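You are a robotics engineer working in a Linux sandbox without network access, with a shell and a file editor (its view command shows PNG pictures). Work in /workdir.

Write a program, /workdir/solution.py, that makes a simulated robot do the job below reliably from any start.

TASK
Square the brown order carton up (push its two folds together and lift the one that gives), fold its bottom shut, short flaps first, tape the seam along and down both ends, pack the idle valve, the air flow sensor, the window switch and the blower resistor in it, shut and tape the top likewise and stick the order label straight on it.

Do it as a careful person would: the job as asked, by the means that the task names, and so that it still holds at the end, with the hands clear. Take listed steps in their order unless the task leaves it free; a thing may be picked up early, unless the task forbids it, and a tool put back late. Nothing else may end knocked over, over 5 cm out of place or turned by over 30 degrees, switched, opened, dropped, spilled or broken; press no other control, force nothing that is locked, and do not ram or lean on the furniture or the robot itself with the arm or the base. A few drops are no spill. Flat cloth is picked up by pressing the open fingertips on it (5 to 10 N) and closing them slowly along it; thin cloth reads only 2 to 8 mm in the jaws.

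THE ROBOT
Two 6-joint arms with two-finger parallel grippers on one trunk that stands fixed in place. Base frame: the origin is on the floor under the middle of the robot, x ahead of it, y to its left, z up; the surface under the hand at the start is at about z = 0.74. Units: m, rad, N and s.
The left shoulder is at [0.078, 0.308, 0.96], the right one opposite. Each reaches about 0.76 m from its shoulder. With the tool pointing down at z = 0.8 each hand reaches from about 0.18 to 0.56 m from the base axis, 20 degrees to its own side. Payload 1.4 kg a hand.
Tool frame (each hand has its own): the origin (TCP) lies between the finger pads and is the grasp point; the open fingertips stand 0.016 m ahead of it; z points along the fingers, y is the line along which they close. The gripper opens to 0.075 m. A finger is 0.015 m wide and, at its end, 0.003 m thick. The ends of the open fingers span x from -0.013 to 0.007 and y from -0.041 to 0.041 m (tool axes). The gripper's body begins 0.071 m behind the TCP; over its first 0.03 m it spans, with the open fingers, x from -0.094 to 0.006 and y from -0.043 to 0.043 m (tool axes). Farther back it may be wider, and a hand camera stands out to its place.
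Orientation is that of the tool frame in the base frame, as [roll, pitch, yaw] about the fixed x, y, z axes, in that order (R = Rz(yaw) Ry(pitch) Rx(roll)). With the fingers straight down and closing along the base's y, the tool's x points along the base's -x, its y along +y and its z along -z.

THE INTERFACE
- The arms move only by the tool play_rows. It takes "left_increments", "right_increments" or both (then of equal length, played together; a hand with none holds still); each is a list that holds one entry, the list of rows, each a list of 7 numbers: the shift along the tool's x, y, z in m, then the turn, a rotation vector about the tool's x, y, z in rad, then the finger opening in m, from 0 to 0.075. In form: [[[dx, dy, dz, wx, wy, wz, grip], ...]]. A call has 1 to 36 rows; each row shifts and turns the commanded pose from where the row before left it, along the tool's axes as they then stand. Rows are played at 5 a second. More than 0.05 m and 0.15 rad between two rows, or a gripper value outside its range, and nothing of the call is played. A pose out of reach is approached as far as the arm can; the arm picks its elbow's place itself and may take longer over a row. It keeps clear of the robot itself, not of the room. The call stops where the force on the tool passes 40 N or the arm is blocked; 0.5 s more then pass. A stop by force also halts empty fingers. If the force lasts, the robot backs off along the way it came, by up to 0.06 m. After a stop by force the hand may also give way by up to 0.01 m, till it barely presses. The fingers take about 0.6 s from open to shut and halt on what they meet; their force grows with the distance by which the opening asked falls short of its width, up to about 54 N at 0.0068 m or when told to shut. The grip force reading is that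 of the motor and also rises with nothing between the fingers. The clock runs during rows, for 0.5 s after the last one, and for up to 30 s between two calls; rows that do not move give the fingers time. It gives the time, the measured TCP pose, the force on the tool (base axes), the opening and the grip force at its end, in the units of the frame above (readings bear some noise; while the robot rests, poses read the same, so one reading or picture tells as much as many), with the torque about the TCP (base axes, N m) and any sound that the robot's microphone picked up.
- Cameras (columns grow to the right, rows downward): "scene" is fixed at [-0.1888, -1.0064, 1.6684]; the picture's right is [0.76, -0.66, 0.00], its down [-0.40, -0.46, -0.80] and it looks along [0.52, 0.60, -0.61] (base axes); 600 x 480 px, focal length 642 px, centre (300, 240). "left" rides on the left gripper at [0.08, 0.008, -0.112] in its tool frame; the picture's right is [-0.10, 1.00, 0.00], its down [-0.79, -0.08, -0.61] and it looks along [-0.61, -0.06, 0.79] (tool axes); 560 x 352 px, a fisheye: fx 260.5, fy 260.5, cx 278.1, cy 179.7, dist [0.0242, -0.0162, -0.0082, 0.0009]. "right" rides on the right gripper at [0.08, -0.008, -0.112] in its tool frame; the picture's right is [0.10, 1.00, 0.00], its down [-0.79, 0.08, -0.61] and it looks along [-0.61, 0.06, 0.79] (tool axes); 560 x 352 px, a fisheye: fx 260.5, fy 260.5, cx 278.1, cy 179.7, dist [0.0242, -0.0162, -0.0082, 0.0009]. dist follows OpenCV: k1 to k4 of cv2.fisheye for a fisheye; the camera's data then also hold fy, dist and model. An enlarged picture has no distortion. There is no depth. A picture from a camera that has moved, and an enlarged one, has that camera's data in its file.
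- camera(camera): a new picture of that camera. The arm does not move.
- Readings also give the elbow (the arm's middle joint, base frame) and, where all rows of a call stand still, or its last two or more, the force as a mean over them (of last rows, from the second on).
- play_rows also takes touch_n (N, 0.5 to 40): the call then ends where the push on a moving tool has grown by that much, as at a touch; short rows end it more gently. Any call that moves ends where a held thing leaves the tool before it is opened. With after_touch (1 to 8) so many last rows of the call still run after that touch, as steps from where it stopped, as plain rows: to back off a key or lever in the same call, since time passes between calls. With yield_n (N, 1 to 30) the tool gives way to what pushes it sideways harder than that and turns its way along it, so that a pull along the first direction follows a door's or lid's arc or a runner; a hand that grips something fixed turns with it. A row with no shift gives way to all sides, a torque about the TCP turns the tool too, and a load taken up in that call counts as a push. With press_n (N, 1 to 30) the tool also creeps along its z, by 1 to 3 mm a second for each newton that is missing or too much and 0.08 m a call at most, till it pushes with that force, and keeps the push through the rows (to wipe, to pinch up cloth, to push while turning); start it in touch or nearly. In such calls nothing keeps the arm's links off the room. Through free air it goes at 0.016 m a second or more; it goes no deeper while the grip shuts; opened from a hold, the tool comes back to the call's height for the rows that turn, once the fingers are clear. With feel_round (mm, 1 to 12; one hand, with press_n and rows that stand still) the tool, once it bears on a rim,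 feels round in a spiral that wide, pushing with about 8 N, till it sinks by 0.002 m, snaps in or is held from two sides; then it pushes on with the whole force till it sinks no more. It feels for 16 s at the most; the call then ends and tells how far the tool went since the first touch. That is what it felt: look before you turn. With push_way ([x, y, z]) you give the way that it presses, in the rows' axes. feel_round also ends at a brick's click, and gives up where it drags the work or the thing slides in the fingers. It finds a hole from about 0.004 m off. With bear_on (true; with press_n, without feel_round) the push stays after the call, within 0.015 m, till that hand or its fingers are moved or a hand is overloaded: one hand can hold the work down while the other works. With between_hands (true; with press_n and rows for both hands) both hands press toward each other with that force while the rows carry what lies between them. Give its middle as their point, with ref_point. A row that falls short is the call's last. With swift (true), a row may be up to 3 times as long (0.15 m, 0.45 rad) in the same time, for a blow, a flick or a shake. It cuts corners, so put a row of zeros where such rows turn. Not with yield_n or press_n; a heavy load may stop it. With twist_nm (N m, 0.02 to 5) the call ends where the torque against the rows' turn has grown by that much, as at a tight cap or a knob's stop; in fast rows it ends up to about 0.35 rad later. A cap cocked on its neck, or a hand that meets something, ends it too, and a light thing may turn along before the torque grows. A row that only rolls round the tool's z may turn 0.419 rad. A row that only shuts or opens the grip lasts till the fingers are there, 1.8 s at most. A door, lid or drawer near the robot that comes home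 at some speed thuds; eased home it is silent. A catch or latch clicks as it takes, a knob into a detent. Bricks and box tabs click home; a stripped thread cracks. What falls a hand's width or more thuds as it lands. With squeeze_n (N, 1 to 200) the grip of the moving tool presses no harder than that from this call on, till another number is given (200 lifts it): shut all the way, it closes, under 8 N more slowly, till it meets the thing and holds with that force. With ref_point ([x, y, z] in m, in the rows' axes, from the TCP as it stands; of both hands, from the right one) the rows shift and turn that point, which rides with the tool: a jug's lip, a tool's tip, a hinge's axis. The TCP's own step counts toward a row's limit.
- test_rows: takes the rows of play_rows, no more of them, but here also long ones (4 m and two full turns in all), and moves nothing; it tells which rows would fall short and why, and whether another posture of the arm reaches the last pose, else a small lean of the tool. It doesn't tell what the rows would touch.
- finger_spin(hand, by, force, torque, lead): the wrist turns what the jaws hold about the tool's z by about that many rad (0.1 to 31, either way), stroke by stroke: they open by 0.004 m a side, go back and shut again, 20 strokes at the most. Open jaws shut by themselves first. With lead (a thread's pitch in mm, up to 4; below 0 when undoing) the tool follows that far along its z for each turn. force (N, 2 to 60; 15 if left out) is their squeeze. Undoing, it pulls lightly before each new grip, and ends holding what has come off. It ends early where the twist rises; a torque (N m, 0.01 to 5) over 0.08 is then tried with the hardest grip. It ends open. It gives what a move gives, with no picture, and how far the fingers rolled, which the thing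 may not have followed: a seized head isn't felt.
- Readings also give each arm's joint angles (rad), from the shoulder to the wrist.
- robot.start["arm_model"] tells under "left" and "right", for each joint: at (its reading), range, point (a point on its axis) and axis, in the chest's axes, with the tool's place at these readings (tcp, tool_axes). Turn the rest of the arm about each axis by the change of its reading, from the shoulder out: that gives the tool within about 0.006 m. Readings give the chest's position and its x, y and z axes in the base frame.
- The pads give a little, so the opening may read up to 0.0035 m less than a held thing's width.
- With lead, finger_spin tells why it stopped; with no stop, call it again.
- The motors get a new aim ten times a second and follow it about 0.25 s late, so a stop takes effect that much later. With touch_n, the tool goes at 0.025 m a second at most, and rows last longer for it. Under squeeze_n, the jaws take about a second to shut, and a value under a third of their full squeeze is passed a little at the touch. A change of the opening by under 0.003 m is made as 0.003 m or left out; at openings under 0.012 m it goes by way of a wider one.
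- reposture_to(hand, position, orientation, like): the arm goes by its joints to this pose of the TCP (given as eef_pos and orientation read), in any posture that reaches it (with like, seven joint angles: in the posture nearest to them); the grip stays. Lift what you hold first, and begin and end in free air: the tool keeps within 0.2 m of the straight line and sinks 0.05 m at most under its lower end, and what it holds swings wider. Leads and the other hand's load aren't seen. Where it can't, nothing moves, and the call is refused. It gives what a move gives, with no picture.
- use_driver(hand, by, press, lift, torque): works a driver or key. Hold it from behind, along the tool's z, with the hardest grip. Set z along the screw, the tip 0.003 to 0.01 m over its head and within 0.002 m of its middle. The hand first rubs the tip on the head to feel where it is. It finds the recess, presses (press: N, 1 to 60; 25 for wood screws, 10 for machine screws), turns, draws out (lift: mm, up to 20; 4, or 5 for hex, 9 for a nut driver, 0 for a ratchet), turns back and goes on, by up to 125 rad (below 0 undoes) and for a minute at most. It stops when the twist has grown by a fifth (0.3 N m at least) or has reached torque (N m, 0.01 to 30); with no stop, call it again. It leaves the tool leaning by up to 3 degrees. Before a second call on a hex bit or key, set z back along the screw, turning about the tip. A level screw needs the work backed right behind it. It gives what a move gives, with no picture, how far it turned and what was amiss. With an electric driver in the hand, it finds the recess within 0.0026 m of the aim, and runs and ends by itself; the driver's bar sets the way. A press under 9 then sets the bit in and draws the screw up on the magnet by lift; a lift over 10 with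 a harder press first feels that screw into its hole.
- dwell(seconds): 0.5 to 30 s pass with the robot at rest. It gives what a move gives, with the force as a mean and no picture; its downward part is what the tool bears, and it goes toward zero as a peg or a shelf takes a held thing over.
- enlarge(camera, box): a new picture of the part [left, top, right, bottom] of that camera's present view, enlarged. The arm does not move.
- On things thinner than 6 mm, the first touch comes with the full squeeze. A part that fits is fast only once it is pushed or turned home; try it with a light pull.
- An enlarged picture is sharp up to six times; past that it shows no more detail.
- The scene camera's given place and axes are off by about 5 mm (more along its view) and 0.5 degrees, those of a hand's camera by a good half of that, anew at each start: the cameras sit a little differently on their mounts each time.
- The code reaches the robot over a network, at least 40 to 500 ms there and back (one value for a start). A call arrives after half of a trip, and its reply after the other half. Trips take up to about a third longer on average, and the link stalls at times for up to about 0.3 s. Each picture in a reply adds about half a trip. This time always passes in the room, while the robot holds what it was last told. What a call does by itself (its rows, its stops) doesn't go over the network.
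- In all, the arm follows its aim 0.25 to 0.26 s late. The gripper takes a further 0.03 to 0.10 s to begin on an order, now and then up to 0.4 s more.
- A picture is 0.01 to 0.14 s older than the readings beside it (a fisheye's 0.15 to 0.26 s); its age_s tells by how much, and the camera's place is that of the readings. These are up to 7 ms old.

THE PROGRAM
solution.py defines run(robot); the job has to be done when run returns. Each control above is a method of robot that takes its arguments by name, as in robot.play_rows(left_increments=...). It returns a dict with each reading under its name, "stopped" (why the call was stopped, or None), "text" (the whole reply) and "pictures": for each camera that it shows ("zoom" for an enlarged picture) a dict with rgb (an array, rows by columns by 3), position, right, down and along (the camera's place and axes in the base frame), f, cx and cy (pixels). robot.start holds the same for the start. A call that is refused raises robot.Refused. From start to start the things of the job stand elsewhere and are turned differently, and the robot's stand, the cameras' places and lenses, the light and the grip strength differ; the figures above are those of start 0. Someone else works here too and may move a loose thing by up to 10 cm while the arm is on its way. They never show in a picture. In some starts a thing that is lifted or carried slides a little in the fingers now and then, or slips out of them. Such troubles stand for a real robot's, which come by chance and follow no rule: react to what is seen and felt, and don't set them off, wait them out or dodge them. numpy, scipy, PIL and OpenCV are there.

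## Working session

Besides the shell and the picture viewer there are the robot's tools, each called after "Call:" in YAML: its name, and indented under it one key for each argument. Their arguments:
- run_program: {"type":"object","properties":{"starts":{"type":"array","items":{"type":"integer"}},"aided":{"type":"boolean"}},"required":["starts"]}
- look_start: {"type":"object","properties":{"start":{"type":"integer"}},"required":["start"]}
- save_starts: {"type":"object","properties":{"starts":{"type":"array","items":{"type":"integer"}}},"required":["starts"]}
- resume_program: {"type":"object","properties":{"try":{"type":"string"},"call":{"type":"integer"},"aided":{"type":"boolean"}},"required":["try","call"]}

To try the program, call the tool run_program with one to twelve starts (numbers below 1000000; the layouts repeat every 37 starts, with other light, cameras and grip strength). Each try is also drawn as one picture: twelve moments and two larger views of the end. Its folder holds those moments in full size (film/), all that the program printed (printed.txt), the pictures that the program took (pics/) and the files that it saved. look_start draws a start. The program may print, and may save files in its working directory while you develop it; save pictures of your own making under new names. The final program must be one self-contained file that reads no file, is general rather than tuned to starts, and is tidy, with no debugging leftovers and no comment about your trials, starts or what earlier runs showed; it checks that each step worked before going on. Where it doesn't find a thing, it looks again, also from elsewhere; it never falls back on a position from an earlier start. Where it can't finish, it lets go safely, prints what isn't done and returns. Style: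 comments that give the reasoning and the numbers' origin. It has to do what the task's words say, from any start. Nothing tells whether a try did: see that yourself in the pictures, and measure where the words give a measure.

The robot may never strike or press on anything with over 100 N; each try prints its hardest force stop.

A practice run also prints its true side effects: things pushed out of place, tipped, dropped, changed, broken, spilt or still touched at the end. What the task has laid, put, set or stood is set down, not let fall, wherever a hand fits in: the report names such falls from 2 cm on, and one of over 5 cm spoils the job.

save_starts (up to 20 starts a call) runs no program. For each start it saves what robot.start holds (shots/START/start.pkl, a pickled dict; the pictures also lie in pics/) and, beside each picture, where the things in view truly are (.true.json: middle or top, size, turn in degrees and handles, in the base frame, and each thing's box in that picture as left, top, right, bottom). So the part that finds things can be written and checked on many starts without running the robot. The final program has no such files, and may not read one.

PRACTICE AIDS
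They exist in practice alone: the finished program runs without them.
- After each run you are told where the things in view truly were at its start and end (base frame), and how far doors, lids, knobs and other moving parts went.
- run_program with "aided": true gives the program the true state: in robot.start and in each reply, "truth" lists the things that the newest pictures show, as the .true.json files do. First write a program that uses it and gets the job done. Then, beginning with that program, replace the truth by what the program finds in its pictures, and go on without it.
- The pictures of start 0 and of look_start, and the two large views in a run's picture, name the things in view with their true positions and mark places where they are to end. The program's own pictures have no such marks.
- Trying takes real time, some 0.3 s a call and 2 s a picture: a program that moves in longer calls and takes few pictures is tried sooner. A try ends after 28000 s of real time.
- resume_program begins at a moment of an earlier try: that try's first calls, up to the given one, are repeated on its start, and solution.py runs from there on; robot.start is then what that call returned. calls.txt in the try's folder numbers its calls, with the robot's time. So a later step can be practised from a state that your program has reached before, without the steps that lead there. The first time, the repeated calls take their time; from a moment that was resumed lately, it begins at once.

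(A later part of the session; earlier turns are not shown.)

```bash
cd /workdir; cat dev/m_carry.py dev/m_tape.py
```

```text
# ------------------------------------------------------------------ carrying and turning the carton

class Carrying(Folding):

    def places(self, yaws):
        """Frames in which the carton would stand on the table, and the room round each."""
        frames = all_standing(np.arange(0.3, 0.63, 0.02), np.arange(-0.5, 0.2, 0.025), yaws, self.table + self.carton.height)
        room = self.room_round(frames, hull(self.carton.height))
        return frames[room > 0.02], room[room > 0.02]

    def carried(self, place):
        """The carton's frames on its way to a place, in sixths, its lowest corner 0.025 over the table."""
        middle, points = pose(-WALL / 2 * Z), hull(self.carton.height)
        frames = [between(self.carton.frame @ middle, place @ middle, t) @ inv(middle) for t in np.linspace(0, 1, 7)]
        return np.array([pose((self.table + 0.025 - at(frame, points)[:, 2].min()) * Z) @ frame for frame in frames] + [place])

    def pinches(self):
        """The best holds on the middle of a long flap, where a lift does not shear the carton. Of a lying carton
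        it is the upper one; the jaws may meet it up to 45 degrees too steep, for they tip the carton up anyway."""
        carton, found = self.carton, []
        lying = carton.frame[2, 2] < 0.5
        holds = grid((-0.025, 0, 0.025), range(-70, 71, 10), (1, -1))
        for side, edge, sixths in product(SIDES, SIDES, range(4 if lying else 1)):
            if carton.crease(edge)[2, 3] > self.table + 0.05:
                meets, grips = (astride(holds, carton, edge, 0, lean, FLAP - BITE) for lean in (-15 * sixths, 0))
                boxes = self.boxes("carton") + carton.boxes(**{edge: 180})
                costs = np.maximum(*(self.strain(side, pose(back * carton.frame[:3, 2]) @ meets, boxes, opening=0.045, alone=True)[1]
                                     for back in (0, 0.04)))
                costs += 10 * np.abs(holds[:, 0]) + (holds[:, 1] / 100) ** 2 + 0.1 * sixths ** 2
                found += [(costs[k], side, sixths, meets[k], inv(carton.frame) @ grips[k]) for k in np.argsort(costs)[:20]]
        return [pinch for pinch in found if pinch[0] < min(pinch[0] for pinch in found) + 2]

    def plan_carry(self, goal):
        """The hold and the way that bring the carton nearest to the goal."""
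        carton, yaw = self.carton, heading(self.carton.frame[:3, 0])
        goal = goal @ pose(R=rot(Z, 180 * (goal[:3, 0] @ carton.frame[:3, 0] < 0)))
        places = np.concatenate([[goal], self.places(yaw + np.arange(-60, 61, 20))[0]])
        shortfall, plans = remoteness(places, goal), []
        shortfall = 8 * shortfall + (shortfall > 0.005)
        for cost, side, sixths, meet, grip in self.pinches():
            room = inverse(side, pose(0.05 * Z) @ places @ grip)[1]
            for k in np.argsort(shortfall + over(0.2 - room, 0.12))[[0, 1, 5, 25, 125]]:
                frames = self.carried(places[k])[sixths:]
                worst = self.strain(side, frames @ grip, self.boxes("carton"), opening=0, alone=True)[1].max()
                cramped = over(0.025 - self.room_round(frames[1:], hull(carton.height), 1).min(), 0.015)
                plans.append((cost + worst + cramped + shortfall[k], side, meet, grip, frames))
        return min(plans, key=lambda plan: plan[0])

    def carry_towards(self, goal):
        """Take the carton by a long flap, stand it up if it lies, and carry it as near to the goal as one hold allows."""
        carton = self.carton
        cost, side, meet, grip, frames = self.plan_carry(goal)
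        arm, askew = self.arm[side], apart(meet, carton.frame @ grip)[1]
        note(self, side, [meet, frames[-1] @ grip], [cost, 1000 + np.degrees(askew), 1000 + remoteness(frames[-1], goal)])
        self.make_room(side)
        self.go(side, pose(0.04 * carton.frame[:3, 2]) @ meet, 0.045)
        self.settle(side, within=0.003)
        self.line({side: meet}, pace=0.012)
        # Jaws that meet the flap askew bend it up as they shut, so they rise meanwhile.
        gap = 2 * CARD + BITE * np.tan(askew)
        self.set_grip(side, gap, 2, squeeze_n=30)
        self.line({side: pose((FLAP - BITE) * np.sin(askew) * Z) @ meet}, pace=0.005, grip={side: (gap, 0)})
        self.grasp(side, (CARD / 4, 3 * CARD), 30)
        trace(self, side, 'pinch %.4f' % arm.gap)
        arm.weight = CARTON_WEIGHT
        try:
            self.line({side: list(frames[:-1] @ grip)}, pace=0.018)
            trace(self, side, 'over %.4f' % arm.gap)
            self.line({side: frames[-1] @ grip}, pace=0.008)
        finally:
            carton.frame = arm.tool @ inv(grip)
        arm.empty()
        self.set_grip(side, 0.04)
        self.line({side: pose(0.045 * Z) @ arm.aim})
        self.expect(Carton(frames[-1] @ pose(R=rot(Z, 180 * (frames[-1][:3, 0] @ goal[:3, 0] < 0))), carton.height, carton.shear, carton.folded))

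    def bring_to(self, goal):
        for attempt in range(7):
            if self.carton.frame[2, 2] > 0.5 and remoteness(self.carton.frame, goal) < 0.035 + 0.003 * attempt:
                return
            if self.packed or self.carton.folded[RIGHT]:          # too heavy to hang by a flap, or without a standing one
                self.shove_carton(goal)
                continue
            try:
                self.carry_towards(goal)
                self.find_carton(shear=5)
            except Missed:
                self.find_fallen(2)
        if self.carton.frame[2, 2] < 0.5:
            raise Failed("the carton cannot be stood up")

    def find_fallen(self, count):
        """It lies on one of that many sides."""
        self.carton, *rivals = self.carton.resting(self.table)[:count]
        self.expect(self.carton)
        self.let_go()
        self.find_carton(rivals, shear=5)

    def fold_flaps(self):
        """Once one long flap is down, it holds both short ones."""
        for attempt in range(5):
            if self.carton.folded[RIGHT]:
                self.stroke_flap(LEFT)
                if self.find_folded(LEFT):
                    return
                continue
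            self.bring_to(self.place)
            for edge in ENDS:
                self.stroke_flap(edge)
                self.find_carton(**{edge: 60})
            self.squeeze_crease(FAR, 160, 4 + 5 * attempt)
            self.find_carton(far=90)
            self.bring_to(self.place)
            save(self, 'short%d' % self.packed)
            self.stroke_flap(RIGHT, hold=True)
            if self.find_folded(RIGHT):
                self.carton.folded[NEAR] = 85
        raise Failed("the long flaps do not fold")

    def plan_turn(self, frame, pivot, goal):
        """Where the fingertips go on the short walls, the moves that they make together, and the cost."""
        start, end, axis = at(frame, pivot), at(goal, pivot), frame[:3, 0]
        reach = np.hypot(SHORT / 2 + CARD + abs(pivot[1]), self.carton.height + pivot[2])
        moves = [pose(), pose((*end[:2], self.table + reach + 0.015) - start), pose(end - start)]
        tips, costs = {}, []
        for side in SIDES:
            outward = axis * np.sign(axis[1] * FOOT[side][1])
            spot = start + (LONG / 2 + CARD) * outward
            R = attitudes(side, spot, range(-30, 81, 10), range(-70, 71, 10))
            R = R[rise(R, outward) > 8]
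            # The carton swings round, so the hand keeps behind the whole plane of its wall.
            balls = hand_balls(0)[6:]
            R = R[(((balls[:, :3] - TIP) @ np.swapaxes(R, 1, 2)) @ outward - balls[:, 3]).min(1) > 0.008]
            off = pose(0.025 * outward)
            tips[side], cost = self.easiest(side, poking(spot, R, outward), moves + [off, moves[-1] @ off], self.boxes("carton"),
                                            over(25 - rise(R, outward), 25), opening=0, alone=True)
            costs.append(cost)
        return tips, moves, max(costs)

    def quarter_turn(self, pivot, goal):
        """Two fingertips take the carton by its short walls, off its balance, and lift: it swings round under them."""
        carton, axis = self.carton, self.carton.frame[:3, 0]
        tips, moves, cost = self.plan_turn(carton.frame, pivot, goal)
        outward = {side: axis * np.sign(axis[1] * FOOT[side][1]) for side in SIDES}
        note(self, RIGHT, [tips[RIGHT]], [cost])
        self.go_both({side: pose(0.025 * outward[side]) @ tips[side] for side in SIDES})
        self.settle(*SIDES)
        self.line(tips, pace=0.005)
        self.stay(SIDES, 4, push={side: -5 * outward[side] for side in SIDES})
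        for arm in self.arm.values():
            arm.weight, arm.weight_at = CARTON_WEIGHT / 2, TIP
        self.line({side: moves[1] @ tips[side] for side in SIDES}, pace=0.006, rest=5)
        trace(self, LEFT, 'up'); trace(self, RIGHT, 'up'); TRACE and box_true(self)
        self.line({side: moves[2] @ tips[side] for side in SIDES}, pace=0.006)
        for arm in self.arm.values():
            arm.weight = 0
        self.stay(SIDES, 4, push=dict.fromkeys(SIDES, 0 * Z))
        self.line({side: pose(0.025 * outward[side]) @ moves[2] @ tips[side] for side in SIDES}, pace=0.012)
        self.expect(Carton(goal, carton.height, carton.shear, carton.folded))

    def onto_side(self, frame):
        """The pivot, level with the balance of the carton, that lays it on a long wall in its place, and how it then lies."""
        height = self.carton.height
        return (0, -0.06, -0.064), frame @ pose((0, height / 2, SHORT / 2 + CARD - height), rot(X, -90))

    def turning_cost(self, frame):
        return self.plan_turn(frame, *self.onto_side(frame))[2] + over(0.06 - self.room_round(frame[None], hull(self.carton.height))[0], 0.04)

    def turn_upright(self):
        """The taped bottom makes the carton stiff enough to be held between two fingertips. First it is shoved
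        round until its ends face the two hands."""
        for attempt in range(12):
            frame, height = self.carton.frame, self.carton.height
            if frame[2, 2] < -0.5:
                return self.expect(Carton(frame @ pose(-WALL * Z, rot(X, 180)), WALL + CARD / 2))
            if frame[2, 2] > 0.5:
                places, room = self.places(range(-95, -69, 5))
                places = places[np.argsort(over(0.08 - room, 0.04) + 8 * remoteness(places, frame))[:60:5]]
                goal = self.better_place(frame, places, self.turning_cost, 0.2 * 1.5 ** attempt)
                if goal is not None:
                    self.shove_carton(goal)
                    continue
                save(self, 'shoved')
                self.quarter_turn(*self.onto_side(frame))
            else:
                way = np.sign(frame[2, 1])
                self.quarter_turn((0, 0, 0.012 - WALL), frame @ pose((0, -way * (SHORT + CARD) / 2, -height / 2), rot(X, 90 * way)))
            self.find_carton(self.carton.resting(self.table)[1:])
        raise Failed("the carton cannot be turned over")

# ------------------------------------------------------------------ taping

ROLLING = 7.0                                 # N; the tape takes from about 4 N on


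def gun_grip(slant, rolled=False, along=-0.052):
    """The tool in the gun's frame: on the handle, slant degrees to it, and if rolled with the camera towards the nose."""
    return pose((along, HANDLE_Y, -0.003), frame_zy(rot(Y, slant) @ X, -Y if rolled else Y))


def gun_at(along, height, lean):
    """The gun in the carton's frame, its roller over the seam, its handle leaning towards the near end."""
    R = frame_zx(-Y, rot(Y, -lean) @ -Z)
    return held_at((along, 0, height), R, ROLLER)


# Where the roller goes, as place along the seam, height over it and the handle's lean: up the far end,
# along the seam and down the near end. There the handle has to lean over, or the roll would meet the carton.
OFF_WALL, OFF_TOP = LONG / 2 + CARD + ROLLER_RADIUS, CARD / 2 + ROLLER_RADIUS
UP = [(OFF_WALL, -0.037, 0), (OFF_WALL, -0.01, 5)]
ALONG = [(0.112, OFF_TOP, 15), (0.04, OFF_TOP, 20), (-0.03, OFF_TOP, 25), (-0.115, OFF_TOP, 40)]
DOWN = [(-OFF_WALL, -0.014, 52), (-OFF_WALL, -0.034, 52)]
CUT = (42, 36, 31, 27, 23)                    # as the handle is raised, the blade meets the tape at about 36 degrees
TAPING_GRIP = gun_grip(75, True)
PLAIN_GRIPS = np.array([gun_grip(slant, False, along) for along in (-0.052, -0.085, -0.12) for slant in (75, 90, 60, 45, 32)])


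def gun_load(grip):
    return np.c_[at(inv(grip), GUN_BALLS[:, :3]), GUN_BALLS[:, 3]]


class Taping(Carrying):

    gun_home = None

    def workplace(self):
        """Where the carton stands best: clear of things, the gun's whole way within the right arm's reach, the top within the left's."""
        places, room = self.places(range(-80, -19, 5))
        shoulder = np.linalg.inv(places) @ (*FOOT[LEFT], 1)
        # The left arm has to pass the gun on the seam's left, so the seam points about at its shoulder.
        costs = over(0.07 - room, 0.035) + over(length(shoulder[:, :2]) - 0.58, 0.07) + over(-shoulder[:, 1], 0.06)
        boxes = self.boxes("carton", "gun")
        for along, height, lean in DOWN + UP + ALONG + [(-0.14, -0.06, 27), (-0.14, -0.06, 52), (0.16, -0.05, 0), (0.14, 0.025, 12), (-0.15, 0.025, 52)]:
            hopeful = costs < costs.min() + 30
            poses = places[hopeful] @ gun_at(along, height, lean) @ TAPING_GRIP
            costs[hopeful] += self.strain(RIGHT, poses, boxes, opening=0.022, alone=True, load=gun_load(TAPING_GRIP))[1] / 2
        note(self, RIGHT, [places[costs.argmin()] @ gun_at(*UP[0]) @ TAPING_GRIP], [costs.min()])
        return places[costs.argmin()]

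    def stand_up(self):
        self.place = self.workplace()
        self.bring_to(self.place)

    def look_for_gun(self):
        points = np.vstack(corners_of(gun_boxes(self.gun)))
        views = []
        self.make_room(RIGHT)
        for again in range(5):
            views.append(self.look_at(RIGHT, points, 0.3 + 0.05 * again, again))
            with suppress(Failed):
                if again and self.find_gun(views[-2:]):
                    return
        raise Failed("the tape gun is not in sight")

    def grip_costs(self, places, grips):
        """For the gun lying in each place, how hard each grip is."""
        poses = (places[:, None] @ grips).reshape(-1, 4, 4)
        costs = [self.strain(RIGHT, pose(z * Z) @ poses, self.boxes("gun"), touching=6, opening=0.06, alone=True)[1] for z in (0, 0.05)]
        return np.maximum(*costs).reshape(len(places), -1) + 0.07 * np.arange(len(grips))

    def shift_gun(self, place):
        costs = self.grip_costs(np.array([self.gun, place]), PLAIN_GRIPS).max(0)
        note(self, RIGHT, [self.gun @ PLAIN_GRIPS[costs.argmin()]], [costs.min()])
        self.take_gun(PLAIN_GRIPS[costs.argmin()])
        self.lay_gun(place)

    def fetch_gun(self):
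        """For taping the hand has to hold the gun the other way round, which the wrist seldom allows
        where it lies. Then it is first laid down turned, well clear of the carton."""
        self.look_for_gun()
        if self.grip_costs(self.gun[None], TAPING_GRIP[None])[0, 0] > 1:
            places = all_standing(np.arange(0.3, 0.6, 0.03), np.arange(-0.72, -0.35, 0.03), range(0, 101, 10), self.gun[2, 3])
            corners = at_each(places, np.vstack(corners_of(gun_boxes(pose()))))
            costs = (self.grip_costs(places, TAPING_GRIP[None])[:, 0] + self.grip_costs(places, PLAIN_GRIPS[:1])[:, 0]
                     + over(0.02 - within(self.outline, corners).min(1), 0.03) + 2 * remoteness(places, self.gun)
                     + over(0.3 - length((corners - self.carton.middle)[..., :2]).min(1), 0.05)
                     + over(0.05 - np.min([box.distance(corners).min(1) for box in self.boxes("gun")], 0), 0.02))
            note(self, RIGHT, [places[costs.argmin()] @ TAPING_GRIP], [costs.min()])
            self.shift_gun(places[costs.argmin()])
            self.look_for_gun()
        self.take_gun(TAPING_GRIP)

    def return_gun(self):
        for _ in range(3):
            self.look_for_gun()
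            if np.less(apart(self.gun, self.gun_home), (0.02, 0.2)).all():
                return
            self.shift_gun(self.gun_home)
        raise Failed("the tape gun is not back in its place")

    def take_gun(self, grip):
        arm, T = self.arm[RIGHT], self.gun @ grip
        self.go(RIGHT, pose(0.05 * Z) @ T, 0.06)
        handle = Patch(self.look(RIGHT), "red", T[:3, 3], 0.15).under([at(self.gun, GUN_SHAPE[1])])
        print('  handle %.2f' % agreement(handle), np.abs(handle).sum())
        if agreement(handle) < -0.1:
            raise Missed("the tape gun has been moved")
        self.line({RIGHT: T}, pace=0.012)
        self.settle(RIGHT)
        self.grasp(RIGHT, (0.018, 0.026), 200)
        if self.gun_home is None:
            self.gun_home = self.gun
        self.gun_hold, into_tool = grip, inv(grip)
        arm.weight, arm.weight_at, arm.push_at = GUN_WEIGHT, at(into_tool, GUN_BALANCE), at(into_tool, ROLLER)
        arm.load = gun_load(grip)
        del self.solids["gun"]
        self.line({RIGHT: pose(0.03 * Z) @ T}, pace=0.012)
        gun_error(self)

    def lay_gun(self, place):
        self.make_room(RIGHT)
        self.set_down(RIGHT, [pose(z * Z) @ place @ self.gun_hold for z in (0.045, 0)])
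        self.gun, self.solids["gun"] = place, gun_boxes(place)

    def rolling(self, station):
        return self.carton.frame @ gun_at(*station) @ self.gun_hold

    def holding_pose(self, options, opening, stations, lift):
        boxes = self.boxes("carton") + self.carton.boxes(left=90, right=90, near=90, far=90)
        return self.beside(LEFT, options, lift, boxes, opening, [*map(self.rolling, stations)])

    def hold_flaps(self):
        """The long flaps spring back to 45 degrees. The open left hand presses them shut, one with each finger."""
        along, skew, lean, turned = grid((-0.08, -0.06, -0.04), range(-20, 21, 10), range(-30, 61, 5), (1, -1)).T
        way, lean = arm_plane(np.radians(skew)), np.radians(lean)[:, None]
        R = frame_zy(np.sin(lean) * way[0] - np.cos(lean) * Z, turned[:, None] * way[1])
        T = self.holding_pose(self.carton.frame @ held_at(along[:, None] * X + CARD / 2 * Z, R), OPEN, UP + ALONG[:2], 0.06)
        self.go(LEFT, pose(0.07 * Z) @ T, OPEN)
        self.settle(LEFT)
        self.line({LEFT: T}, pace=0.008, push={LEFT: -10 * Z})
        self.stay([LEFT], 4, push={LEFT: -16 * Z})
        self.carton.folded = dict.fromkeys(INWARD, 90)
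        self.expect(self.carton)

    def hold_beside(self):
        """The shut left hand on the left flap, near its wall."""
        spots = at(self.carton.frame, grid((-0.06, -0.02, 0.02), (0.055, 0.068), [CARD / 2]))
        options = np.concatenate([held_at(spot, attitudes(LEFT, spot, range(10, 61, 5), rolls=range(-90, 91, 30))) for spot in spots])
        T = self.holding_pose(options, 0, ALONG[1:] + DOWN + [(-0.14, -0.06, 27)], 0.025)
        self.line({LEFT: pose(0.03 * Z) @ self.arm[LEFT].aim}, pace=0.006, push={LEFT: 0 * Z})
        self.go(LEFT, pose(0.025 * Z) @ T, 0)
        self.line({LEFT: T}, pace=0.006)
        self.stay([LEFT], 5, push={LEFT: -16 * Z})

    def roll(self, stations, push):
        """Set the roller down, press it on and roll."""
        self.line({RIGHT: self.rolling(stations[0])}, pace=0.005)
        self.stay([RIGHT], 4, push={RIGHT: self.carton.frame[:3, :3] @ push})
        gun_error(self)
        self.line({RIGHT: [*map(self.rolling, stations[1:])]}, pace=0.005)
        gun_error(self)

    def swing(self, *stations):
        """Round a corner through the air, for the roller would jump off the edge."""
        self.line({RIGHT: self.rolling(stations[0])}, pace=0.003, push={RIGHT: 0 * Z})
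        self.line({RIGHT: [*map(self.rolling, stations[1:])]}, pace=0.008)

    def lay_strip(self):
        """The tape rips off its roll once for each 0.025 that takes, and snaps when it is cut. Tells whether one whole strip was heard."""
        self.hold_flaps(); save(self, 'held%d' % self.taped)
        self.go(RIGHT, self.rolling((0.165, *UP[0][1:])))
        self.settle(RIGHT)
        self.heard = ""
        self.roll(UP, -6 * X)
        self.swing((0.14, 0, 8), (0.138, 0.025, 12), (0.112, 0.028, 15))
        self.roll(ALONG[:2], -ROLLING * Z)
        self.hold_beside()
        self.roll(ALONG[1:], -ROLLING * Z)
        self.swing((-0.12, 0.025, 42), (-0.145, 0.022, 52), (-0.15, -0.014, 52))
        before = self.heard.count("rip")
        self.roll(DOWN, 6 * X)
        depth = DOWN[-1][1]
        for _ in range(7):
            if self.heard.count("rip") < before + 2:
                depth -= 0.006
                self.line({RIGHT: self.rolling((-OFF_WALL, depth, 52))}, rest=1)
        gun_error(self)
        for k, lean in enumerate(CUT):
            self.line({RIGHT: self.rolling((-OFF_WALL - 0.0015 * k, depth - 0.003 * (k + 1), lean))}, pace=0.006, rest=1)
            gun_error(self)
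            if self.heard.endswith("snap"):
                break
        self.swing((-0.155, depth - 0.01, 32), (-0.17, -0.04, 32))
        self.line({LEFT: pose(0.04 * Z) @ self.arm[LEFT].aim}, pace=0.006, push={LEFT: 0 * Z})
        return max(strip.count("rip") for strip in self.heard.split("snap")) >= 14

    def tape_seam(self):
        for _ in range(3):
            self.bring_to(self.place)
            self.fetch_gun(); save(self, 'gun%d' % self.taped)
            sprung = self.carton.moved()
            whole = self.lay_strip()
            self.lay_gun(self.gun)
            self.taped, self.carton.shear = True, 0
            if self.find_carton([sprung]) > 0.3 and self.carton.folded[LEFT] == 90 and whole:
                return
        raise Failed("the tape does not take")
```

```bash
cd /workdir; cat dev/m_pack.py dev/m_label.py dev/m_job.py dev/x_run.py
```

```text
# ------------------------------------------------------------------ packing
# With its camera the hand is nearly as long as the carton. Only the right one reaches all of the
# bottom, and only with some grips. So a part that it cannot take that way is first laid ready for it.

def tilted(yaw, roll, pitch):
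    return Rotation.from_euler("ZXY", np.c_[yaw, roll, pitch], degrees=True).as_matrix()


PART_GRIPS = held_at(0.01 * Z, tilted(*grid((0, 180), (0, -10, 10), range(120, 241, 10)).T))
PART_BALLS = np.array([[x, 0, PART[2] / 2, PART[1] / 2] for x in (-0.02, 0.02)])
BOTTOM = 2 * CARD - WALL - CARD / 2           # its inside, in the carton's frame
# Two rows of two: where along the carton they may go, and how far they are slid there. The second row
# shoves the first up to the near end, which leaves the far flap room to be creased right down.
ROWS, LANES = [((-0.066, -0.052), 0), ((0.008,), 0.026)], np.array([-0.034, -0.024, 0.034, 0.044])


class Packing(Taping):

    last_lane = laid_ready = 0

    def look_for_parts(self, count, near):
        """Round the places where parts were last known to be."""
        points = at_each(np.array(near), 0.07 * Box.SIGNS[::2] * (1, 1, 0)).reshape(-1, 3) * (1, 1, 0) + self.table * Z
        views = []
        for again in range(6):
            views.append(self.look_at(SIDES[again % 3 == 2], points, 0.4, again, self.boxes("trunk", "parts", "sheet", "gun")))
            if self.find_parts(views, count):
                return True
        return False

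    def shaft(self):
        """The carton with thick walls, which cannot slip between the hand's balls."""
        return [Box(self.carton.crease(edge), (-0.06, -0.14, -WALL), (CARD / 2, 0.14, FLAP)) for edge in INWARD] + self.boxes("carton")

    def plan_stowing(self, lanes):
        """For each grip the best tool pose in the next row, and its cost. The part may come down a little tilted."""
        along, slide = ROWS[self.packed // 2]
        x, y, yaw, roll, pitch = grid(along, lanes, (-12, 0, 12), (-9, 0, 9), range(-10, 11, 5)).T
        height = BOTTOM + 0.003 + np.radians(np.abs(np.c_[pitch, roll])) @ PART[:2] / 2
        poses = self.carton.frame @ pose(np.c_[x, y, height], tilted(yaw, roll, pitch)) @ PART_GRIPS[:, None]
        liking = (yaw / 20) ** 2 + (roll / 20) ** 2 + (pitch / 20) ** 2 + 30 * (0.044 - np.abs(y))
        costs = np.max([[self.strain(RIGHT, pose(back * self.carton.frame[:3, 0]) @ options, self.shaft(), opening=0.055, alone=True)[1]
                         for options in poses] for back in {0, slide}], 0) + liking
        return poses[np.arange(len(poses)), costs.argmin(1)], costs.min(1)

    def part_costs(self, side, places, grips, but):
        """How hard each grip is on a part in each place, with one part out of the way."""
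        poses, boxes = (places[:, None] @ grips).reshape(-1, 4, 4), [box for box in self.boxes() if box is not self.solids["parts"][but]]
        costs = [self.strain(side, pose(z * Z) @ poses, boxes, touching=0, opening=0.07, alone=True)[1] for z in (0, 0.055)]
        return np.maximum(*costs).reshape(len(places), -1)

    def take_part(self, side, k, grip):
        """It is looked at once more from just above."""
        arm, part = self.arm[side], self.parts[k]
        self.make_room(side)
        self.go(side, pose(0.055 * Z) @ part @ grip, 0.07)
        self.settle(side, within=0.003)
        self.expect_parts(self.parts[:k] + self.parts[k + 1:])
        view = self.look(side)
        view.hide_boxes(self.boxes("trunk"), margin=0)
        found, match = self.fit_part([view], part, 3)
        seen_parts(self, [view], [(found, match), (part, 0)])
        if match < 0.4 or np.greater(apart(found, part), (0.016, 0.35)).any():
            raise Missed("a part has been moved")
        self.line({side: [pose(0.04 * Z) @ found @ grip, found @ grip]}, pace=0.012)
        self.grasp(side, (0.008, 0.066), 30)
        arm.load = np.c_[at(inv(grip), PART_BALLS[:, :3]), PART_BALLS[:, 3]]
        self.line({side: pose(0.05 * Z) @ found @ grip}, pace=0.012)
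        print('gap', arm.gap)

    def stow(self, T):
        """Straight up from the pose in the carton. Higher up the hand has to lean away from its shoulder."""
        down = pose(ROWS[self.packed // 2][1] * self.carton.frame[:3, 0]) @ T
        tip = at(down, TIP)
        outward = unit((tip - FOOT[RIGHT]) * (1, 1, 0))
        options = np.array([held_at(tip + share * (self.carton.middle - tip) * (1, 1, 0), rot(cross(outward, Z), lean) @ T[:3, :3])
                            for share in (0, 0.2, 0.4, 0.6) for lean in range(0, 41, 4)])
        steps = [pose(z * Z) @ options for z in (0.205, 0.16, 0.12, 0.08, 0.04)] + [down[None], T[None]]
        way, cost = self.choose(RIGHT, steps, [self.shaft()] * len(steps), opening=0.055, alone=True)
        note(self, RIGHT, way, [cost])
        self.set_down(RIGHT, way)

    def lay_ready(self, picks, wanted):
        """Move the part that is easiest to take to where the right hand can take it with one of the wanted grips."""
        side = min(SIDES, key=lambda side: picks[side].min())
        k = picks[side].min(1).argmin()
        first, second = np.argsort(picks[side][k])[:10], np.argsort(wanted)[:4]
        places = all_standing(np.arange(0.2, 0.6, 0.03), np.arange(-0.3, 0.25, 0.03), range(0, 360, 20), self.table)
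        others = [box for box in self.boxes() if box is not self.solids["parts"][k]] + [Box(self.carton.frame, *hull(WALL)[[0, -1]])]
        places = places[np.min([box.distance(places[:, :3, 3]) for box in others] + [within(self.outline, places[:, :3, 3])], 0) > 0.055]
        setting = self.part_costs(side, places, PART_GRIPS[first], k) + picks[side][k, first]
        costs = setting.min(1) + (self.part_costs(RIGHT, places, PART_GRIPS[second], k) + wanted[second]).min(1)
        best = (costs + remoteness(places, self.parts[k])).argmin()
        grip = PART_GRIPS[first[setting[best].argmin()]]
        note(self, side, [places[best] @ grip], [costs[best] - wanted.min()])
        self.take_part(side, k, grip)
        self.set_down(side, [pose(z * Z) @ places[best] @ grip for z in (0.05, 0.001)])
        self.expect_parts(self.parts + [places[best]])

    def pack_next(self):
        """Stow a part, or lay one ready."""
        poses, wanted = self.plan_stowing(LANES[(LANES * self.last_lane < 0) | (self.packed % 2 == 0)])
        picks = {side: np.vstack([self.part_costs(side, part[None], PART_GRIPS, k) for k, part in enumerate(self.parts)]) for side in SIDES}
        costs = picks[RIGHT] + wanted
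        k, grip = np.unravel_index(costs.argmin(), costs.shape)
        if costs.min() > wanted.min() + 2.5 + 2 * self.laid_ready:
            self.laid_ready += 1
            return self.lay_ready(picks, wanted)
        note(self, RIGHT, [poses[grip]], [costs.min() - wanted.min()])
        self.take_part(RIGHT, k, PART_GRIPS[grip])
        self.stow(poses[grip])
        self.packed, self.laid_ready, self.last_lane = self.packed + 1, 0, at(inv(self.carton.frame) @ poses[grip], TIP)[1]
        self.find_carton(); TRACE and (cam(self, RIGHT), parts_true(self))

    def pack(self):
        for _ in range(30):
            if self.packed == 4:
                return
            self.bring_to(self.place)
            known = list(self.parts)
            try:
                self.pack_next()
            except Missed as trouble:
                print('MISSED', trouble)
                lost = [pose(arm.tip) for arm in self.arm.values() if arm.held and not arm.holding]
                inside = (np.abs(at(inv(self.carton.frame), self.arm[RIGHT].tip)[:2]) < (LONG / 2 + 0.03, SHORT / 2 + 0.03)).all()
                self.let_go()
                self.find_carton()
                if not self.look_for_parts(4 - self.packed, known + lost):
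                    if not inside or len(self.parts) < 3 - self.packed:
                        raise Failed("a part is not in sight")
                    self.packed += 1          # it has fallen into the carton
        raise Failed("not all parts can be packed")

# ------------------------------------------------------------------ the label
# Held by its free end, the tab, it bends a third of the way along, and the rest droops by 15 degrees.

TAB, REST, DROOP = LABEL[0] / 3, LABEL[0] * 2 / 3, 15
# Ways to hold the tab: place along its edge, turn on it and which way round. The jaws take 0.018 of the 0.024 that overhang.
TAB_HOLDS = grid((-0.02, 0, 0.02), range(-45, 46, 15), (1, -1))
TAB_WAYS = arm_plane(np.radians(TAB_HOLDS[:, 1]))[0]
TAB_GRIPS = held_at(TAB_HOLDS[:, :1] * Y + (0.018 - TAB - 0.007 * np.abs(TAB_WAYS[:, 1:2])) * X, frame_zy(TAB_WAYS, TAB_HOLDS[:, 2:] * Z))


def tab_frame(bend):
    """On the bend, turned with the tab, in the frame of the lying label."""
    return pose((TAB - LABEL[0] / 2) * X, rot(Y, bend))


def hanging_boxes(tab, droop=DROOP):
    half = LABEL[1] / 2
    return [Box(tab, (-TAB, -half, 0), (0, half, 0)), Box(tab @ pose(R=rot(Y, droop)), (0, -half, 0), (REST, half, 0))]


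class Labelling(Packing):

    def look_for_label(self):
        points = Box(self.label, -LABEL / 2, LABEL / 2).corners()
        side = min(SIDES, key=lambda side: length(points[0] - FOOT[side]))
        self.make_room(side)
        self.find_label([self.look_at(side, points, 0.25, again) for again in range(2)])

    def bend_costs(self, side, labels, bends, boxes):
        """For each label and grip the best bend of the tab, and its cost."""
        poses = np.array([labels[:, None] @ tab_frame(bend) @ TAB_GRIPS for bend in bends])
        costs = np.max([self.strain(side, pose(z * Z) @ poses, boxes, touching=10, opening=0.02, alone=True)[1] for z in (0, 0.06)], 0)
        costs += (np.array(bends)[:, None, None] / 40) ** 2
        return np.array(bends)[costs.argmin(0)], costs.min(0)

    def plan_label(self, frame):
        """It goes amid either long flap, either way round, as the sheet shows it."""
        places = np.array([frame @ standing(0, y, yaw, CARD / 2) for y in (FLAP / 2, -FLAP / 2) for yaw in (0, 180)])
        boxes, plans = self.boxes("carton") + [Box(frame, *hull(WALL, CARD / 2)[[0, -1]])], []
        for side in SIDES:
            first, taking = self.bend_costs(side, self.label @ pose([0 * X, -0.03 * X - 0.015 * Z]), (10, 20, 30), boxes)
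            last, laying = self.bend_costs(side, places, (22, 32, 42), boxes)
            costs = taking.max(0) + laying + 15 * np.abs(TAB_HOLDS[:, 0]) + (TAB_HOLDS[:, 1] / 50) ** 2
            place, hold = np.unravel_index(costs.argmin(), costs.shape)
            plans.append((costs.min(), side, TAB_GRIPS[hold], first[0, hold], places[place], last[place, hold]))
        return min(plans, key=lambda plan: plan[0])

    def take_label(self, side, grip, bend):
        T, ahead = self.label @ tab_frame(bend) @ grip, self.label[:3, 0]
        self.make_room(side)
        self.go(side, pose(-0.03 * ahead) @ T, 0.055)
        self.line({side: T}, pace=0.008)
        self.settle(side)
        self.set_grip(side, 0, 6, squeeze_n=200)
        self.line({side: pose(0.012 * ahead + 0.07 * Z) @ T}, pace=0.005)
        balls = at(inv(grip) @ pose(R=rot(Y, DROOP)), grid((0.01, 0.04, 0.065), (-0.025, 0.025), [0]))
        self.arm[side].load = np.c_[balls, np.full(len(balls), 0.018)]

    def true_grip(self, side, grip):
        """How the label really hangs in the jaws, as the other hand sees it."""
        arm = self.arm[side]
        tab, load, arm.load = arm.tool @ inv(grip), arm.load, arm.load[:0]
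        self.solids["label"], views = hanging_boxes(tab), []
        for again in range(3):
            views.append(self.look_at(other(side), np.vstack(corners_of(self.solids["label"])), 0.25, again))
            found, match = fit(patches_of(views, "paper", at(tab, 0.02 * X), 0.1),
                               lambda x, y, yaw, droop: corners_of(hanging_boxes(tab @ standing(x, y, yaw, 0), droop)),
                               np.array([0, 0, 0, DROOP]), (0.004, 0.004, 6, 3))
            print('  hanging', found, match); DRY or cv2.imwrite('seen%04d.jpg' % NCALL[0], overlay(views[-1], hanging_boxes(tab @ standing(*found[:3], 0), found[3])))
            if match > 0.8:
                del self.solids["label"]
                return inv(standing(*found[:3], 0)) @ grip
        del self.solids["label"]
        raise Missed("the label does not hang in the jaws")

    def lay_label(self, side, grip, place, bend):
        """Its far edge comes down first, where it belongs, and the hand swings round that edge. Then the other
        hand presses it on, so that the glue lets go of the lower finger."""
        helper, ahead = other(side), place[:3, 0]
        swing = [pose(REST * ((1 - np.cos(angle)) * ahead + np.sin(angle) * Z)) @ place @ tab_frame(bend)
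                 for angle in np.radians(np.linspace(bend + DROOP, 0, 5))]
        self.go(side, pose(0.035 * Z) @ swing[0] @ grip)
        grip = self.true_grip(side, grip)
        self.line({side: pose(0.02 * Z) @ swing[0] @ grip}, pace=0.005)
        self.settle(side, within=0.001)
        self.line({side: swing[0] @ grip}, pace=0.003)
        self.line({side: [tab @ grip for tab in swing]}, pace=0.003)
        save(self, 'laid')
        spots = at(place, grid((0.03, 0.045), (-0.02, 0, 0.02), [0]))
        options = np.concatenate([poking(spot, attitudes(helper, spot, range(-20, 61, 10)), Z) for spot in spots])
        press = self.beside(helper, options, 0.03, self.boxes(), 0, [swing[-1] @ grip])
        self.go(helper, pose(0.03 * Z) @ press, 0)
        self.press_on(helper, press)
        # The hand rises as it opens, so that the lower finger stays where it is.
        opened = pose(0.008 * swing[-1][:3, 2]) @ swing[-1] @ grip
        self.line({side: opened}, pace=0.002, grip={side: 0.016})
        self.line({side: pose(-0.04 * swing[-1][:3, 0]) @ opened}, pace=0.004)
        self.line({helper: pose(0.03 * Z) @ press}, pace=0.006, push={helper: 0 * Z})

    def press_on(self, side, T):
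        self.line({side: T}, pace=0.006)
        self.stay([side], 5, push={side: -8 * Z})

    def smooth_label(self):
        """A fingertip presses on all of it in turn; a stroke would drag the carton along."""
        place = self.carton.frame @ self.label_on_carton
        moves = pose(grid((0.044, 0, -0.044), (0, -0.025, 0.025), [0]) @ place[:3, :3].T)
        plans = [(*self.easiest(side, poking(place[:3, 3], attitudes(side, place[:3, 3], range(-20, 51, 10), (-15, 0, 15)), Z),
                                moves, self.boxes(), touching=4, opening=0, alone=True), side) for side in SIDES]
        T, cost, side = min(plans, key=lambda plan: plan[1] + plan[0][2, 2])
        note(self, side, [T], [cost])
        self.make_room(side)
        self.go(side, pose(0.03 * Z) @ moves[0] @ T, 0)
        for move in moves:
            self.line({side: pose(0.015 * Z) @ move @ T}, pace=0.012)
            self.press_on(side, move @ T)
            trace(self, side, 'press')
            self.line({side: pose(0.015 * Z) @ move @ T}, pace=0.005, push={side: 0 * Z})
        self.check_label(place)

    def check_label(self, place):
        points, views = Box(place, -LABEL / 2, LABEL / 2).corners(), []
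        for side in SIDES:
            self.make_room(side)
            views.append(self.look_at(side, points, 0.3))
            found, match = fit(patches_of(views, "paper", place[:3, 3], 0.1), lambda *move: [Box(place @ standing(*move, 0), -LABEL / 2, LABEL / 2).corners()],
                               np.zeros(3), (0.006, 0.006, 4))
            print('  label', found, match); label_true(self, side)
            if match > 0.8 and abs(found[2]) < 6:
                return
        raise Failed("the label does not sit straight on the carton")

    def stick_label(self):
        for _ in range(4):
            frame = self.carton.frame
            places, room = self.places(heading(frame[:3, 0]) + np.array([-15, 0, 15, 30]))
            goal = self.better_place(frame, places[np.argsort(over(0.1 - room, 0.04) + 6 * remoteness(places, frame))[:150:10]],
                                     lambda place: self.plan_label(place)[0], 1.5)
            if goal is None:
                break
            self.shove_carton(goal)
        self.look_for_label()
        cost, side, grip, first, place, last = self.plan_label(self.carton.frame)
        note(self, side, [self.label @ tab_frame(first) @ grip, place @ tab_frame(last) @ grip], [cost])
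        self.take_label(side, grip, first)
        self.lay_label(side, grip, place, last)
        self.label_on_carton = inv(self.carton.frame) @ place

# ------------------------------------------------------------------ the job

class Job(Labelling):

    def steps(self):
        return [("finding the things", self.find_all), ("squaring the carton up", self.square_up), ("standing it up", self.stand_up),
                ("folding the bottom", self.fold_flaps), ("taping the bottom", self.tape_seam), ("turning it over", self.turn_upright),
                ("packing the parts", self.pack), ("folding the top", self.fold_flaps), ("taping the top", self.tape_seam),
                ("putting the tape gun back", self.return_gun), ("laying the label on", self.stick_label),
                ("pressing the label down", self.smooth_label)]

    def persist(self, step):
        """After a mishap: let go, look at the carton, and go on with the step from how things then stand."""
        for _ in range(3):
            try:
                return step()
            except Missed as trouble:
                print('MISSED', trouble)
                self.let_go()
                if self.carton:
                    self.find_carton()
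        step()


def run(robot):
    job = Job(robot)
    steps = job.steps()
    try:
        while steps:
            job.persist(steps[0][1])
            del steps[0]
    except (Failed, robot.Refused) as trouble:
        print("Stopped, because %s. Not done: %s." % (trouble, ", ".join(name for name, _ in steps)))
    job.let_go()
import builtins,traceback
if not DRY:
    _LOG=open('log.txt','w')
    def print(*a,**k): k.pop('file',0); builtins.print(*a,file=_LOG,flush=True,**k)
def run(robot):
    global TRACE
    TRACE=not DRY
    g=Job(robot); steps=g.steps(); k=FIRST
    if RESUME and not DRY: load(g,*RESUME); FIX(g)
    try:
        for k in range(0 if DRY else FIRST,LAST):
            print('== %d %s [%d] t=%.0f'%(k,steps[k][0],NCALL[0],g.readings['clock']))
            g.persist(steps[k][1]); save(g,'s%d'%(k+1) if k else 'found')
        builtins.print('DONE',LAST)
    except (Failed,robot.Refused) as e:
        if DRY: raise
        print(traceback.format_exc()); builtins.print('FAILED step',k,e)
    except Exception:
        print(traceback.format_exc()); raise
    g.let_go(); DRY or box_true(g)
RESUME=None; FIRST=0; LAST=12; LIMIT=9000; FIX=lambda g:None
```

```bash
cd /workdir; cat dev/lg.sh; cat dev/dbg.py | cut -c1-260; cat dev/x_fold.py | cut -c1-260
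```

```text
#!/bin/bash
# lg.sh start [regex] [width]: log of the newest run of that start
cd /workdir; d=$(ls -d runs/*_start$1 | sort -V | tail -1); grep -E "${2:-.}" $d/log.txt | grep -vE "^SAVED|^    [a-z^]|^Traceback" | cut -c1-${3:-150}
import pickle, time
np.set_printoptions(precision=4, suppress=True, linewidth=200)
TRUTH = {}
Arm.force=property(lambda self:np.array(self.readings[self.side + "_ft_force"]))
_call0 = Arms.call
NCALL = [0]
def _take(r):
    for t in r.get('truth', []): TRUTH[t['name'].replace('brown order carton ', '')] = t
def _call(self, control, **a):
    r = _call0(self, control, **a); NCALL[0] += 1
    _take(r)
    if control in ('play_rows', 'dwell'):
        for l in r['text'].split('\n'):
            if l.strip() and not l.startswith(('clock', 'left_', 'right_', 'chest', 'left joints', 'right joints', 'truth', 'stops so far')): print('   >> [%d]' % NCALL[0], l[:200])
    return r
Arms.call = _call
_init0 = Arms.__init__
def _init(self, robot):
    _take(robot.start)
    if 'left_eef_pos' not in robot.start: robot.start.update(robot.dwell(seconds=.5)); NCALL[0] += 1
    _init0(self, robot)
Arms.__init__ = _init
def rep(g, h, tag=''):
    a = g.arm[h]; m = a.tool; c = a.aim
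    print(tag, h, 'err', ((at(m, a.push_at) - at(c, a.push_at)) @ (g.carton.frame[:3,:3] if hasattr(g,'carton') else np.eye(3)) * 1000).round(), 'F', a.force, 'gap', a.gap)
def cam(g, c): return g.call('camera', camera=c)['pictures'][c]
def fproj(p, P):
    d = np.asarray(P) - p['position']; x, y, z = d @ p['right'], d @ p['down'], d @ p['along']
    if p.get('model') != 'fisheye': return np.stack([x / z * p['f'] + p['cx'], y / z * p['f'] + p['cy']], -1)
    r = np.hypot(x, y) + 1e-12; t = np.arctan2(r, z); k = p['dist']
    t = t * (1 + k[0] * t**2 + k[1] * t**4 + k[2] * t**6 + k[3] * t**8)
    return np.stack([x / r * t * p['f'] + p['cx'], y / r * t * p['fy'] + p['cy']], -1)
_SC = []
def zoomat(g, P, w=150):
    if not _SC: _SC.append(cam(g, 'scene'))
    c = np.clip(fproj(_SC[0], P), [w / 2, w * .4], [600 - w / 2, 480 - w * .4])
    return g.call('enlarge', camera='scene', box=[int(b) for b in (c[0] - w / 2, c[1] - w * .4, c[0] + w / 2, c[1] + w * .4)])['pictures']['zoom']
def hzoom(g, h, P, w=200):
    c = np.clip(fproj(cam(g, h), P), [w / 2, w * .4], [560 - w / 2, 352 - w * .4])
    return g.call('enlarge', camera=h, box=[int(b) for b in (c[0] - w / 2, c[1] - w * .4, c[0] + w / 2, c[1] + w * .4)])['pictures']['zoom']
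def angles(g, c='scene'):
    TRUTH.clear(); cam(g, c)
    short = lambda k: ''.join(w[0] for w in k.split())
    t = TRUTH.get('inside', {})
    print('   t=%.1f' % g.readings['clock'], ' '.join('%s=%.0f' % (short(k), t['now']) for k, t in sorted(TRUTH.items(), key=lambda x: x[0].split()[::-1]) if 'now' in t and abs(t['now'])>2.5 and 'wall' not in k), t.get('top'), t.get('yaw'))
class _P(pickle.Pickler):
    def persistent_id(self, o):
        if isinstance(o, type) and o.__module__ == Arms.__module__: return o.__name__
class _U(pickle.Unpickler):
    def persistent_load(self, n): return globals()[n]
def save(g, name='state', **extra):
    _P(open(name + '.pkl', 'wb')).dump(({k: v for k, v in g.__dict__.items() if k not in ('robot', 'patches')}, extra, NCALL[0])); print('SAVED', name, 'after call', NCALL[0], 't=%.0f' % g.readings['clock'])
def load(g, run, name='state'):
    d, extra, n = _U(open('/workdir/runs/%s/%s.pkl' % (run, name), 'rb')).load()
    if hasattr(g, 'readings') and not globals().get('DRY'): d.pop('readings')
    g.__dict__.update(d); NCALL[0] += n
    for a in g.arm.values(): a.readings = g.readings
    return extra
def box_true(g,guess=None):
    """box frame from the truth of whatever is in view: origin mid walls, x along, z bottom->top"""
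    TRUTH.clear()
    for c in ('scene','left','right'): cam(g,c)
    short = lambda k: ''.join(w[0] for w in k.split())
    print('   t=%.1f' % g.readings['clock'], ' '.join('%s=%.0f' % (short(k), t['now']) for k, t in sorted(TRUTH.items(), key=lambda x: x[0].split()[::-1]) if 'now' in t and abs(t['now'])>2.5 and k not in ('back wall','right wall')),end='')
    return box_of(TRUTH)
def box_of(TRUTH,show=1):
    M={'left wall':None}
    A=[];B=[]
    for w,(x,y,h) in {'front':(0,.085,.0505),'back':(0,-.085,.0505),'left':(-.12,0,.0465),'right':(.12,0,.0465)}.items():
        if w+' wall' in TRUTH: A.append([x,y,0]);B.append(TRUTH[w+' wall']['centre'])
        for e,s in (('bottom',-1),('top',1)):
            k='%s %s flap'%(w,e)
            if k in TRUTH: A.append([x,y,s*h]);B.append(TRUTH[k]['pivot'])
    A=np.array(A,float);B=np.array(B)
    if len(A)<3: return None
    R=Rotation.align_vectors(B-B.mean(0),A-A.mean(0))[0].as_matrix();T=pose(B.mean(0)-R@A.mean(0),R)
    show and print('  box',T[:3,3].round(3),'yaw %.1f'%heading(T[:3,0]),'z',T[:3,2].round(2))
    return T
def dumpviews(views,name):
    pickle.dump([{k:v for k,v in w.__dict__.items() if k in ('name','rgb','frame','focal','centre','radii','hidden','joints')} for w in views],open(name+'.pkl','wb'))
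def loadviews(f):
    out=[]
    for d in pickle.load(open(f,'rb')):
        v=object.__new__(View); v.__dict__.update(d); v.all_rays=np.float32(v.rays(np.indices(v.rgb.shape[:2])[::-1].transpose(1,2,0))); v.read_colours(); out.append(v)
    return out
def overlay(v,solids,k=2,col=(0,255,0),o=None):
    if o is None: o=cv2.resize(v.rgb[...,::-1],None,fx=k,fy=k,interpolation=cv2.INTER_CUBIC)
    for c in solids:
        c=c.corners() if hasattr(c,'half') else c
        E=[(i,i|j) for i in range(8) for j in (1,2,4) if not i&j] if len(c)==8 else [(i,(i+2)%len(c)) for i in range(len(c))]
        for i,j in E: cv2.polylines(o,[np.int32(((v.project(np.linspace(c[i],c[j],12))+.5)*k-.5)*16)],False,col,1,cv2.LINE_AA,4)
    return o
def crop(o,v,P,w,k=2):
    c=v.project(P)*k; return cv2.getRectSubPix(o,(w,w),(float(c[0]),float(c[1])))
import sys
DRY='dry' in sys.argv[0]
def say(*a,**k): print(*a,file=sys.stderr if DRY else sys.stdout,**k)
def show(side,way,w,tag=''):
    say(tag,[tuple(int(v) for v in np.degrees([np.pi-q[1:4].sum(),q[4],q[5]]).round()) for q in inverse(side,np.array(way))[0]])
def why(g,side,way,boxes,opening=None):
    out=[]
    for k,T in enumerate(way):
        q,room=inverse(side,T); c,r=body_balls(side,q,g.arm[side].grip if opening is None else opening,g.arm[side].load)
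        bx=boxes[k] if isinstance(boxes[0],list) else boxes
        D=np.array([b.distance(c)-r for b in bx]+[g.gaps(side,q,[],opening)[1]])[:,2:]; i,j=np.unravel_index(D.argmin(),D.shape)
        out.append('room %.2f box%d ball%d %.0f'%(room,i,j+2,1000*D.min()))
    say(' | '.join(out))
def note(g,side,way,costs): show(side,way,0,sys._getframe(1).f_code.co_name+' '+side+str(np.round(costs,2)))
TRACE=True
def trace(g,side,tag,short=0):
    if TRACE:
        a=g.arm[side]; print('  ',side[0],tag,'err',((at(a.tool,a.push_at)-at(a.aim,a.push_at))*1000).round(),a.force.round(),end=''); None if short else angles(g) if TRACE>1 else print()
def truth_line():
    short = lambda k: ''.join(w[0] for w in k.split())
    return ' '.join('%s=%.0f' % (short(k), t['now']) for k, t in sorted(TRUTH.items(), key=lambda x: x[0].split()[::-1]) if 'now' in t and abs(t['now'])>2.5 and k not in ('back wall','right wall') and not ('bottom' in k and abs(t['now']-90)<1.5))
def seen(g,views,c,match):
    B=box_of(TRUTH,0)
    print('  seen [%d] t=%.0f match %.3f'%(NCALL[0],g.readings['clock'],match),c.middle.round(3),'yaw %.1f shear %.1f'%(heading(c.frame[:3,0]),c.shear),'moved',((c.middle-g.carton.middle)*1000).round()[:2],'| true',truth_line(),*([] if B is None else [((c.midd
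    cv2.imwrite('seen%04d.jpg'%NCALL[0],np.hstack([overlay(v,c.boxes(),1) for v in views]))
def seen_gun(g,views,match):
    t=TRUTH.get('red tape gun'); print('  gun match %.2f'%match,g.gun[:3,3].round(3),*([((g.gun[:3,3]-t['centre'])*1000).round(),round(wrap(heading(g.gun[:3,0])-t['yaw']),1)] if t else []))
    if len(views)<5: cv2.imwrite('seen%04d.jpg'%NCALL[0],np.hstack([overlay(v,[at(g.gun,s) for s in GUN_SHAPE],1) for v in views]))
def gun_error(g):
    if DRY: return
    a=g.arm[RIGHT]; G=a.tool@inv(g.gun_hold); TRUTH.clear(); cam(g,'scene'); t=TRUTH.get('red tape gun'); C=g.carton.frame
    print('  [%d] gap %.4f roller'%(NCALL[0],a.gap),(at(inv(C)@G,ROLLER)*1000).round(),'F',(a.force@C[:3,:3]).round(),'gun-true',((G[:3,3]-t['centre'])*1000).round() if t else None,truth_line(),end=''); box_of(TRUTH) is None and print()
    zoomat(g,at(G,ROLLER),150)

NAMES=('idle valve','air flow sensor','window switch','blower resistor')
def seen_parts(g,views,found):
    print('  parts [%d]'%NCALL[0],' | '.join('%.3f %.3f y%d m%.2f'%(*p[:2,3],wrap(heading(p[:3,0]),180),m) for p,m in found))
    if len(views)<5: cv2.imwrite('part%04d.jpg'%NCALL[0],np.hstack([overlay(v,[part_box(p,PART) for p,m in found],1) for v in views]))
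def parts_true(g):
    if DRY: return
    print('   true',' | '.join('%s %s y%d t%d'%(n[0],(at(inv(g.carton.frame),TRUTH[n]['centre'])*1000).round(),wrap(TRUTH[n]['yaw']-heading(g.carton.frame[:3,0]),180),TRUTH[n].get('tilt',0)) for n in NAMES if n in TRUTH))
def label_true(g,side):
    if DRY: return
    a=g.arm[side]; TRUTH.clear(); cam(g,'scene'); t=TRUTH.get('order label',{}); f=TRUTH.get('label feeder',{})
    print('  [%d] gap %.4f tip'%(NCALL[0],a.gap),a.tip.round(3),'err',((a.tip-at(a.aim,TIP))*1000).round(),'F',a.force.round(),'label',t.get('centre'),t.get('yaw'),'tilt',t.get('tilt'),t.get('foot_top_z'),t.get('size'),'feeder',f.get('centre'))
    zoomat(g,t.get('centre',a.tip),110)
```

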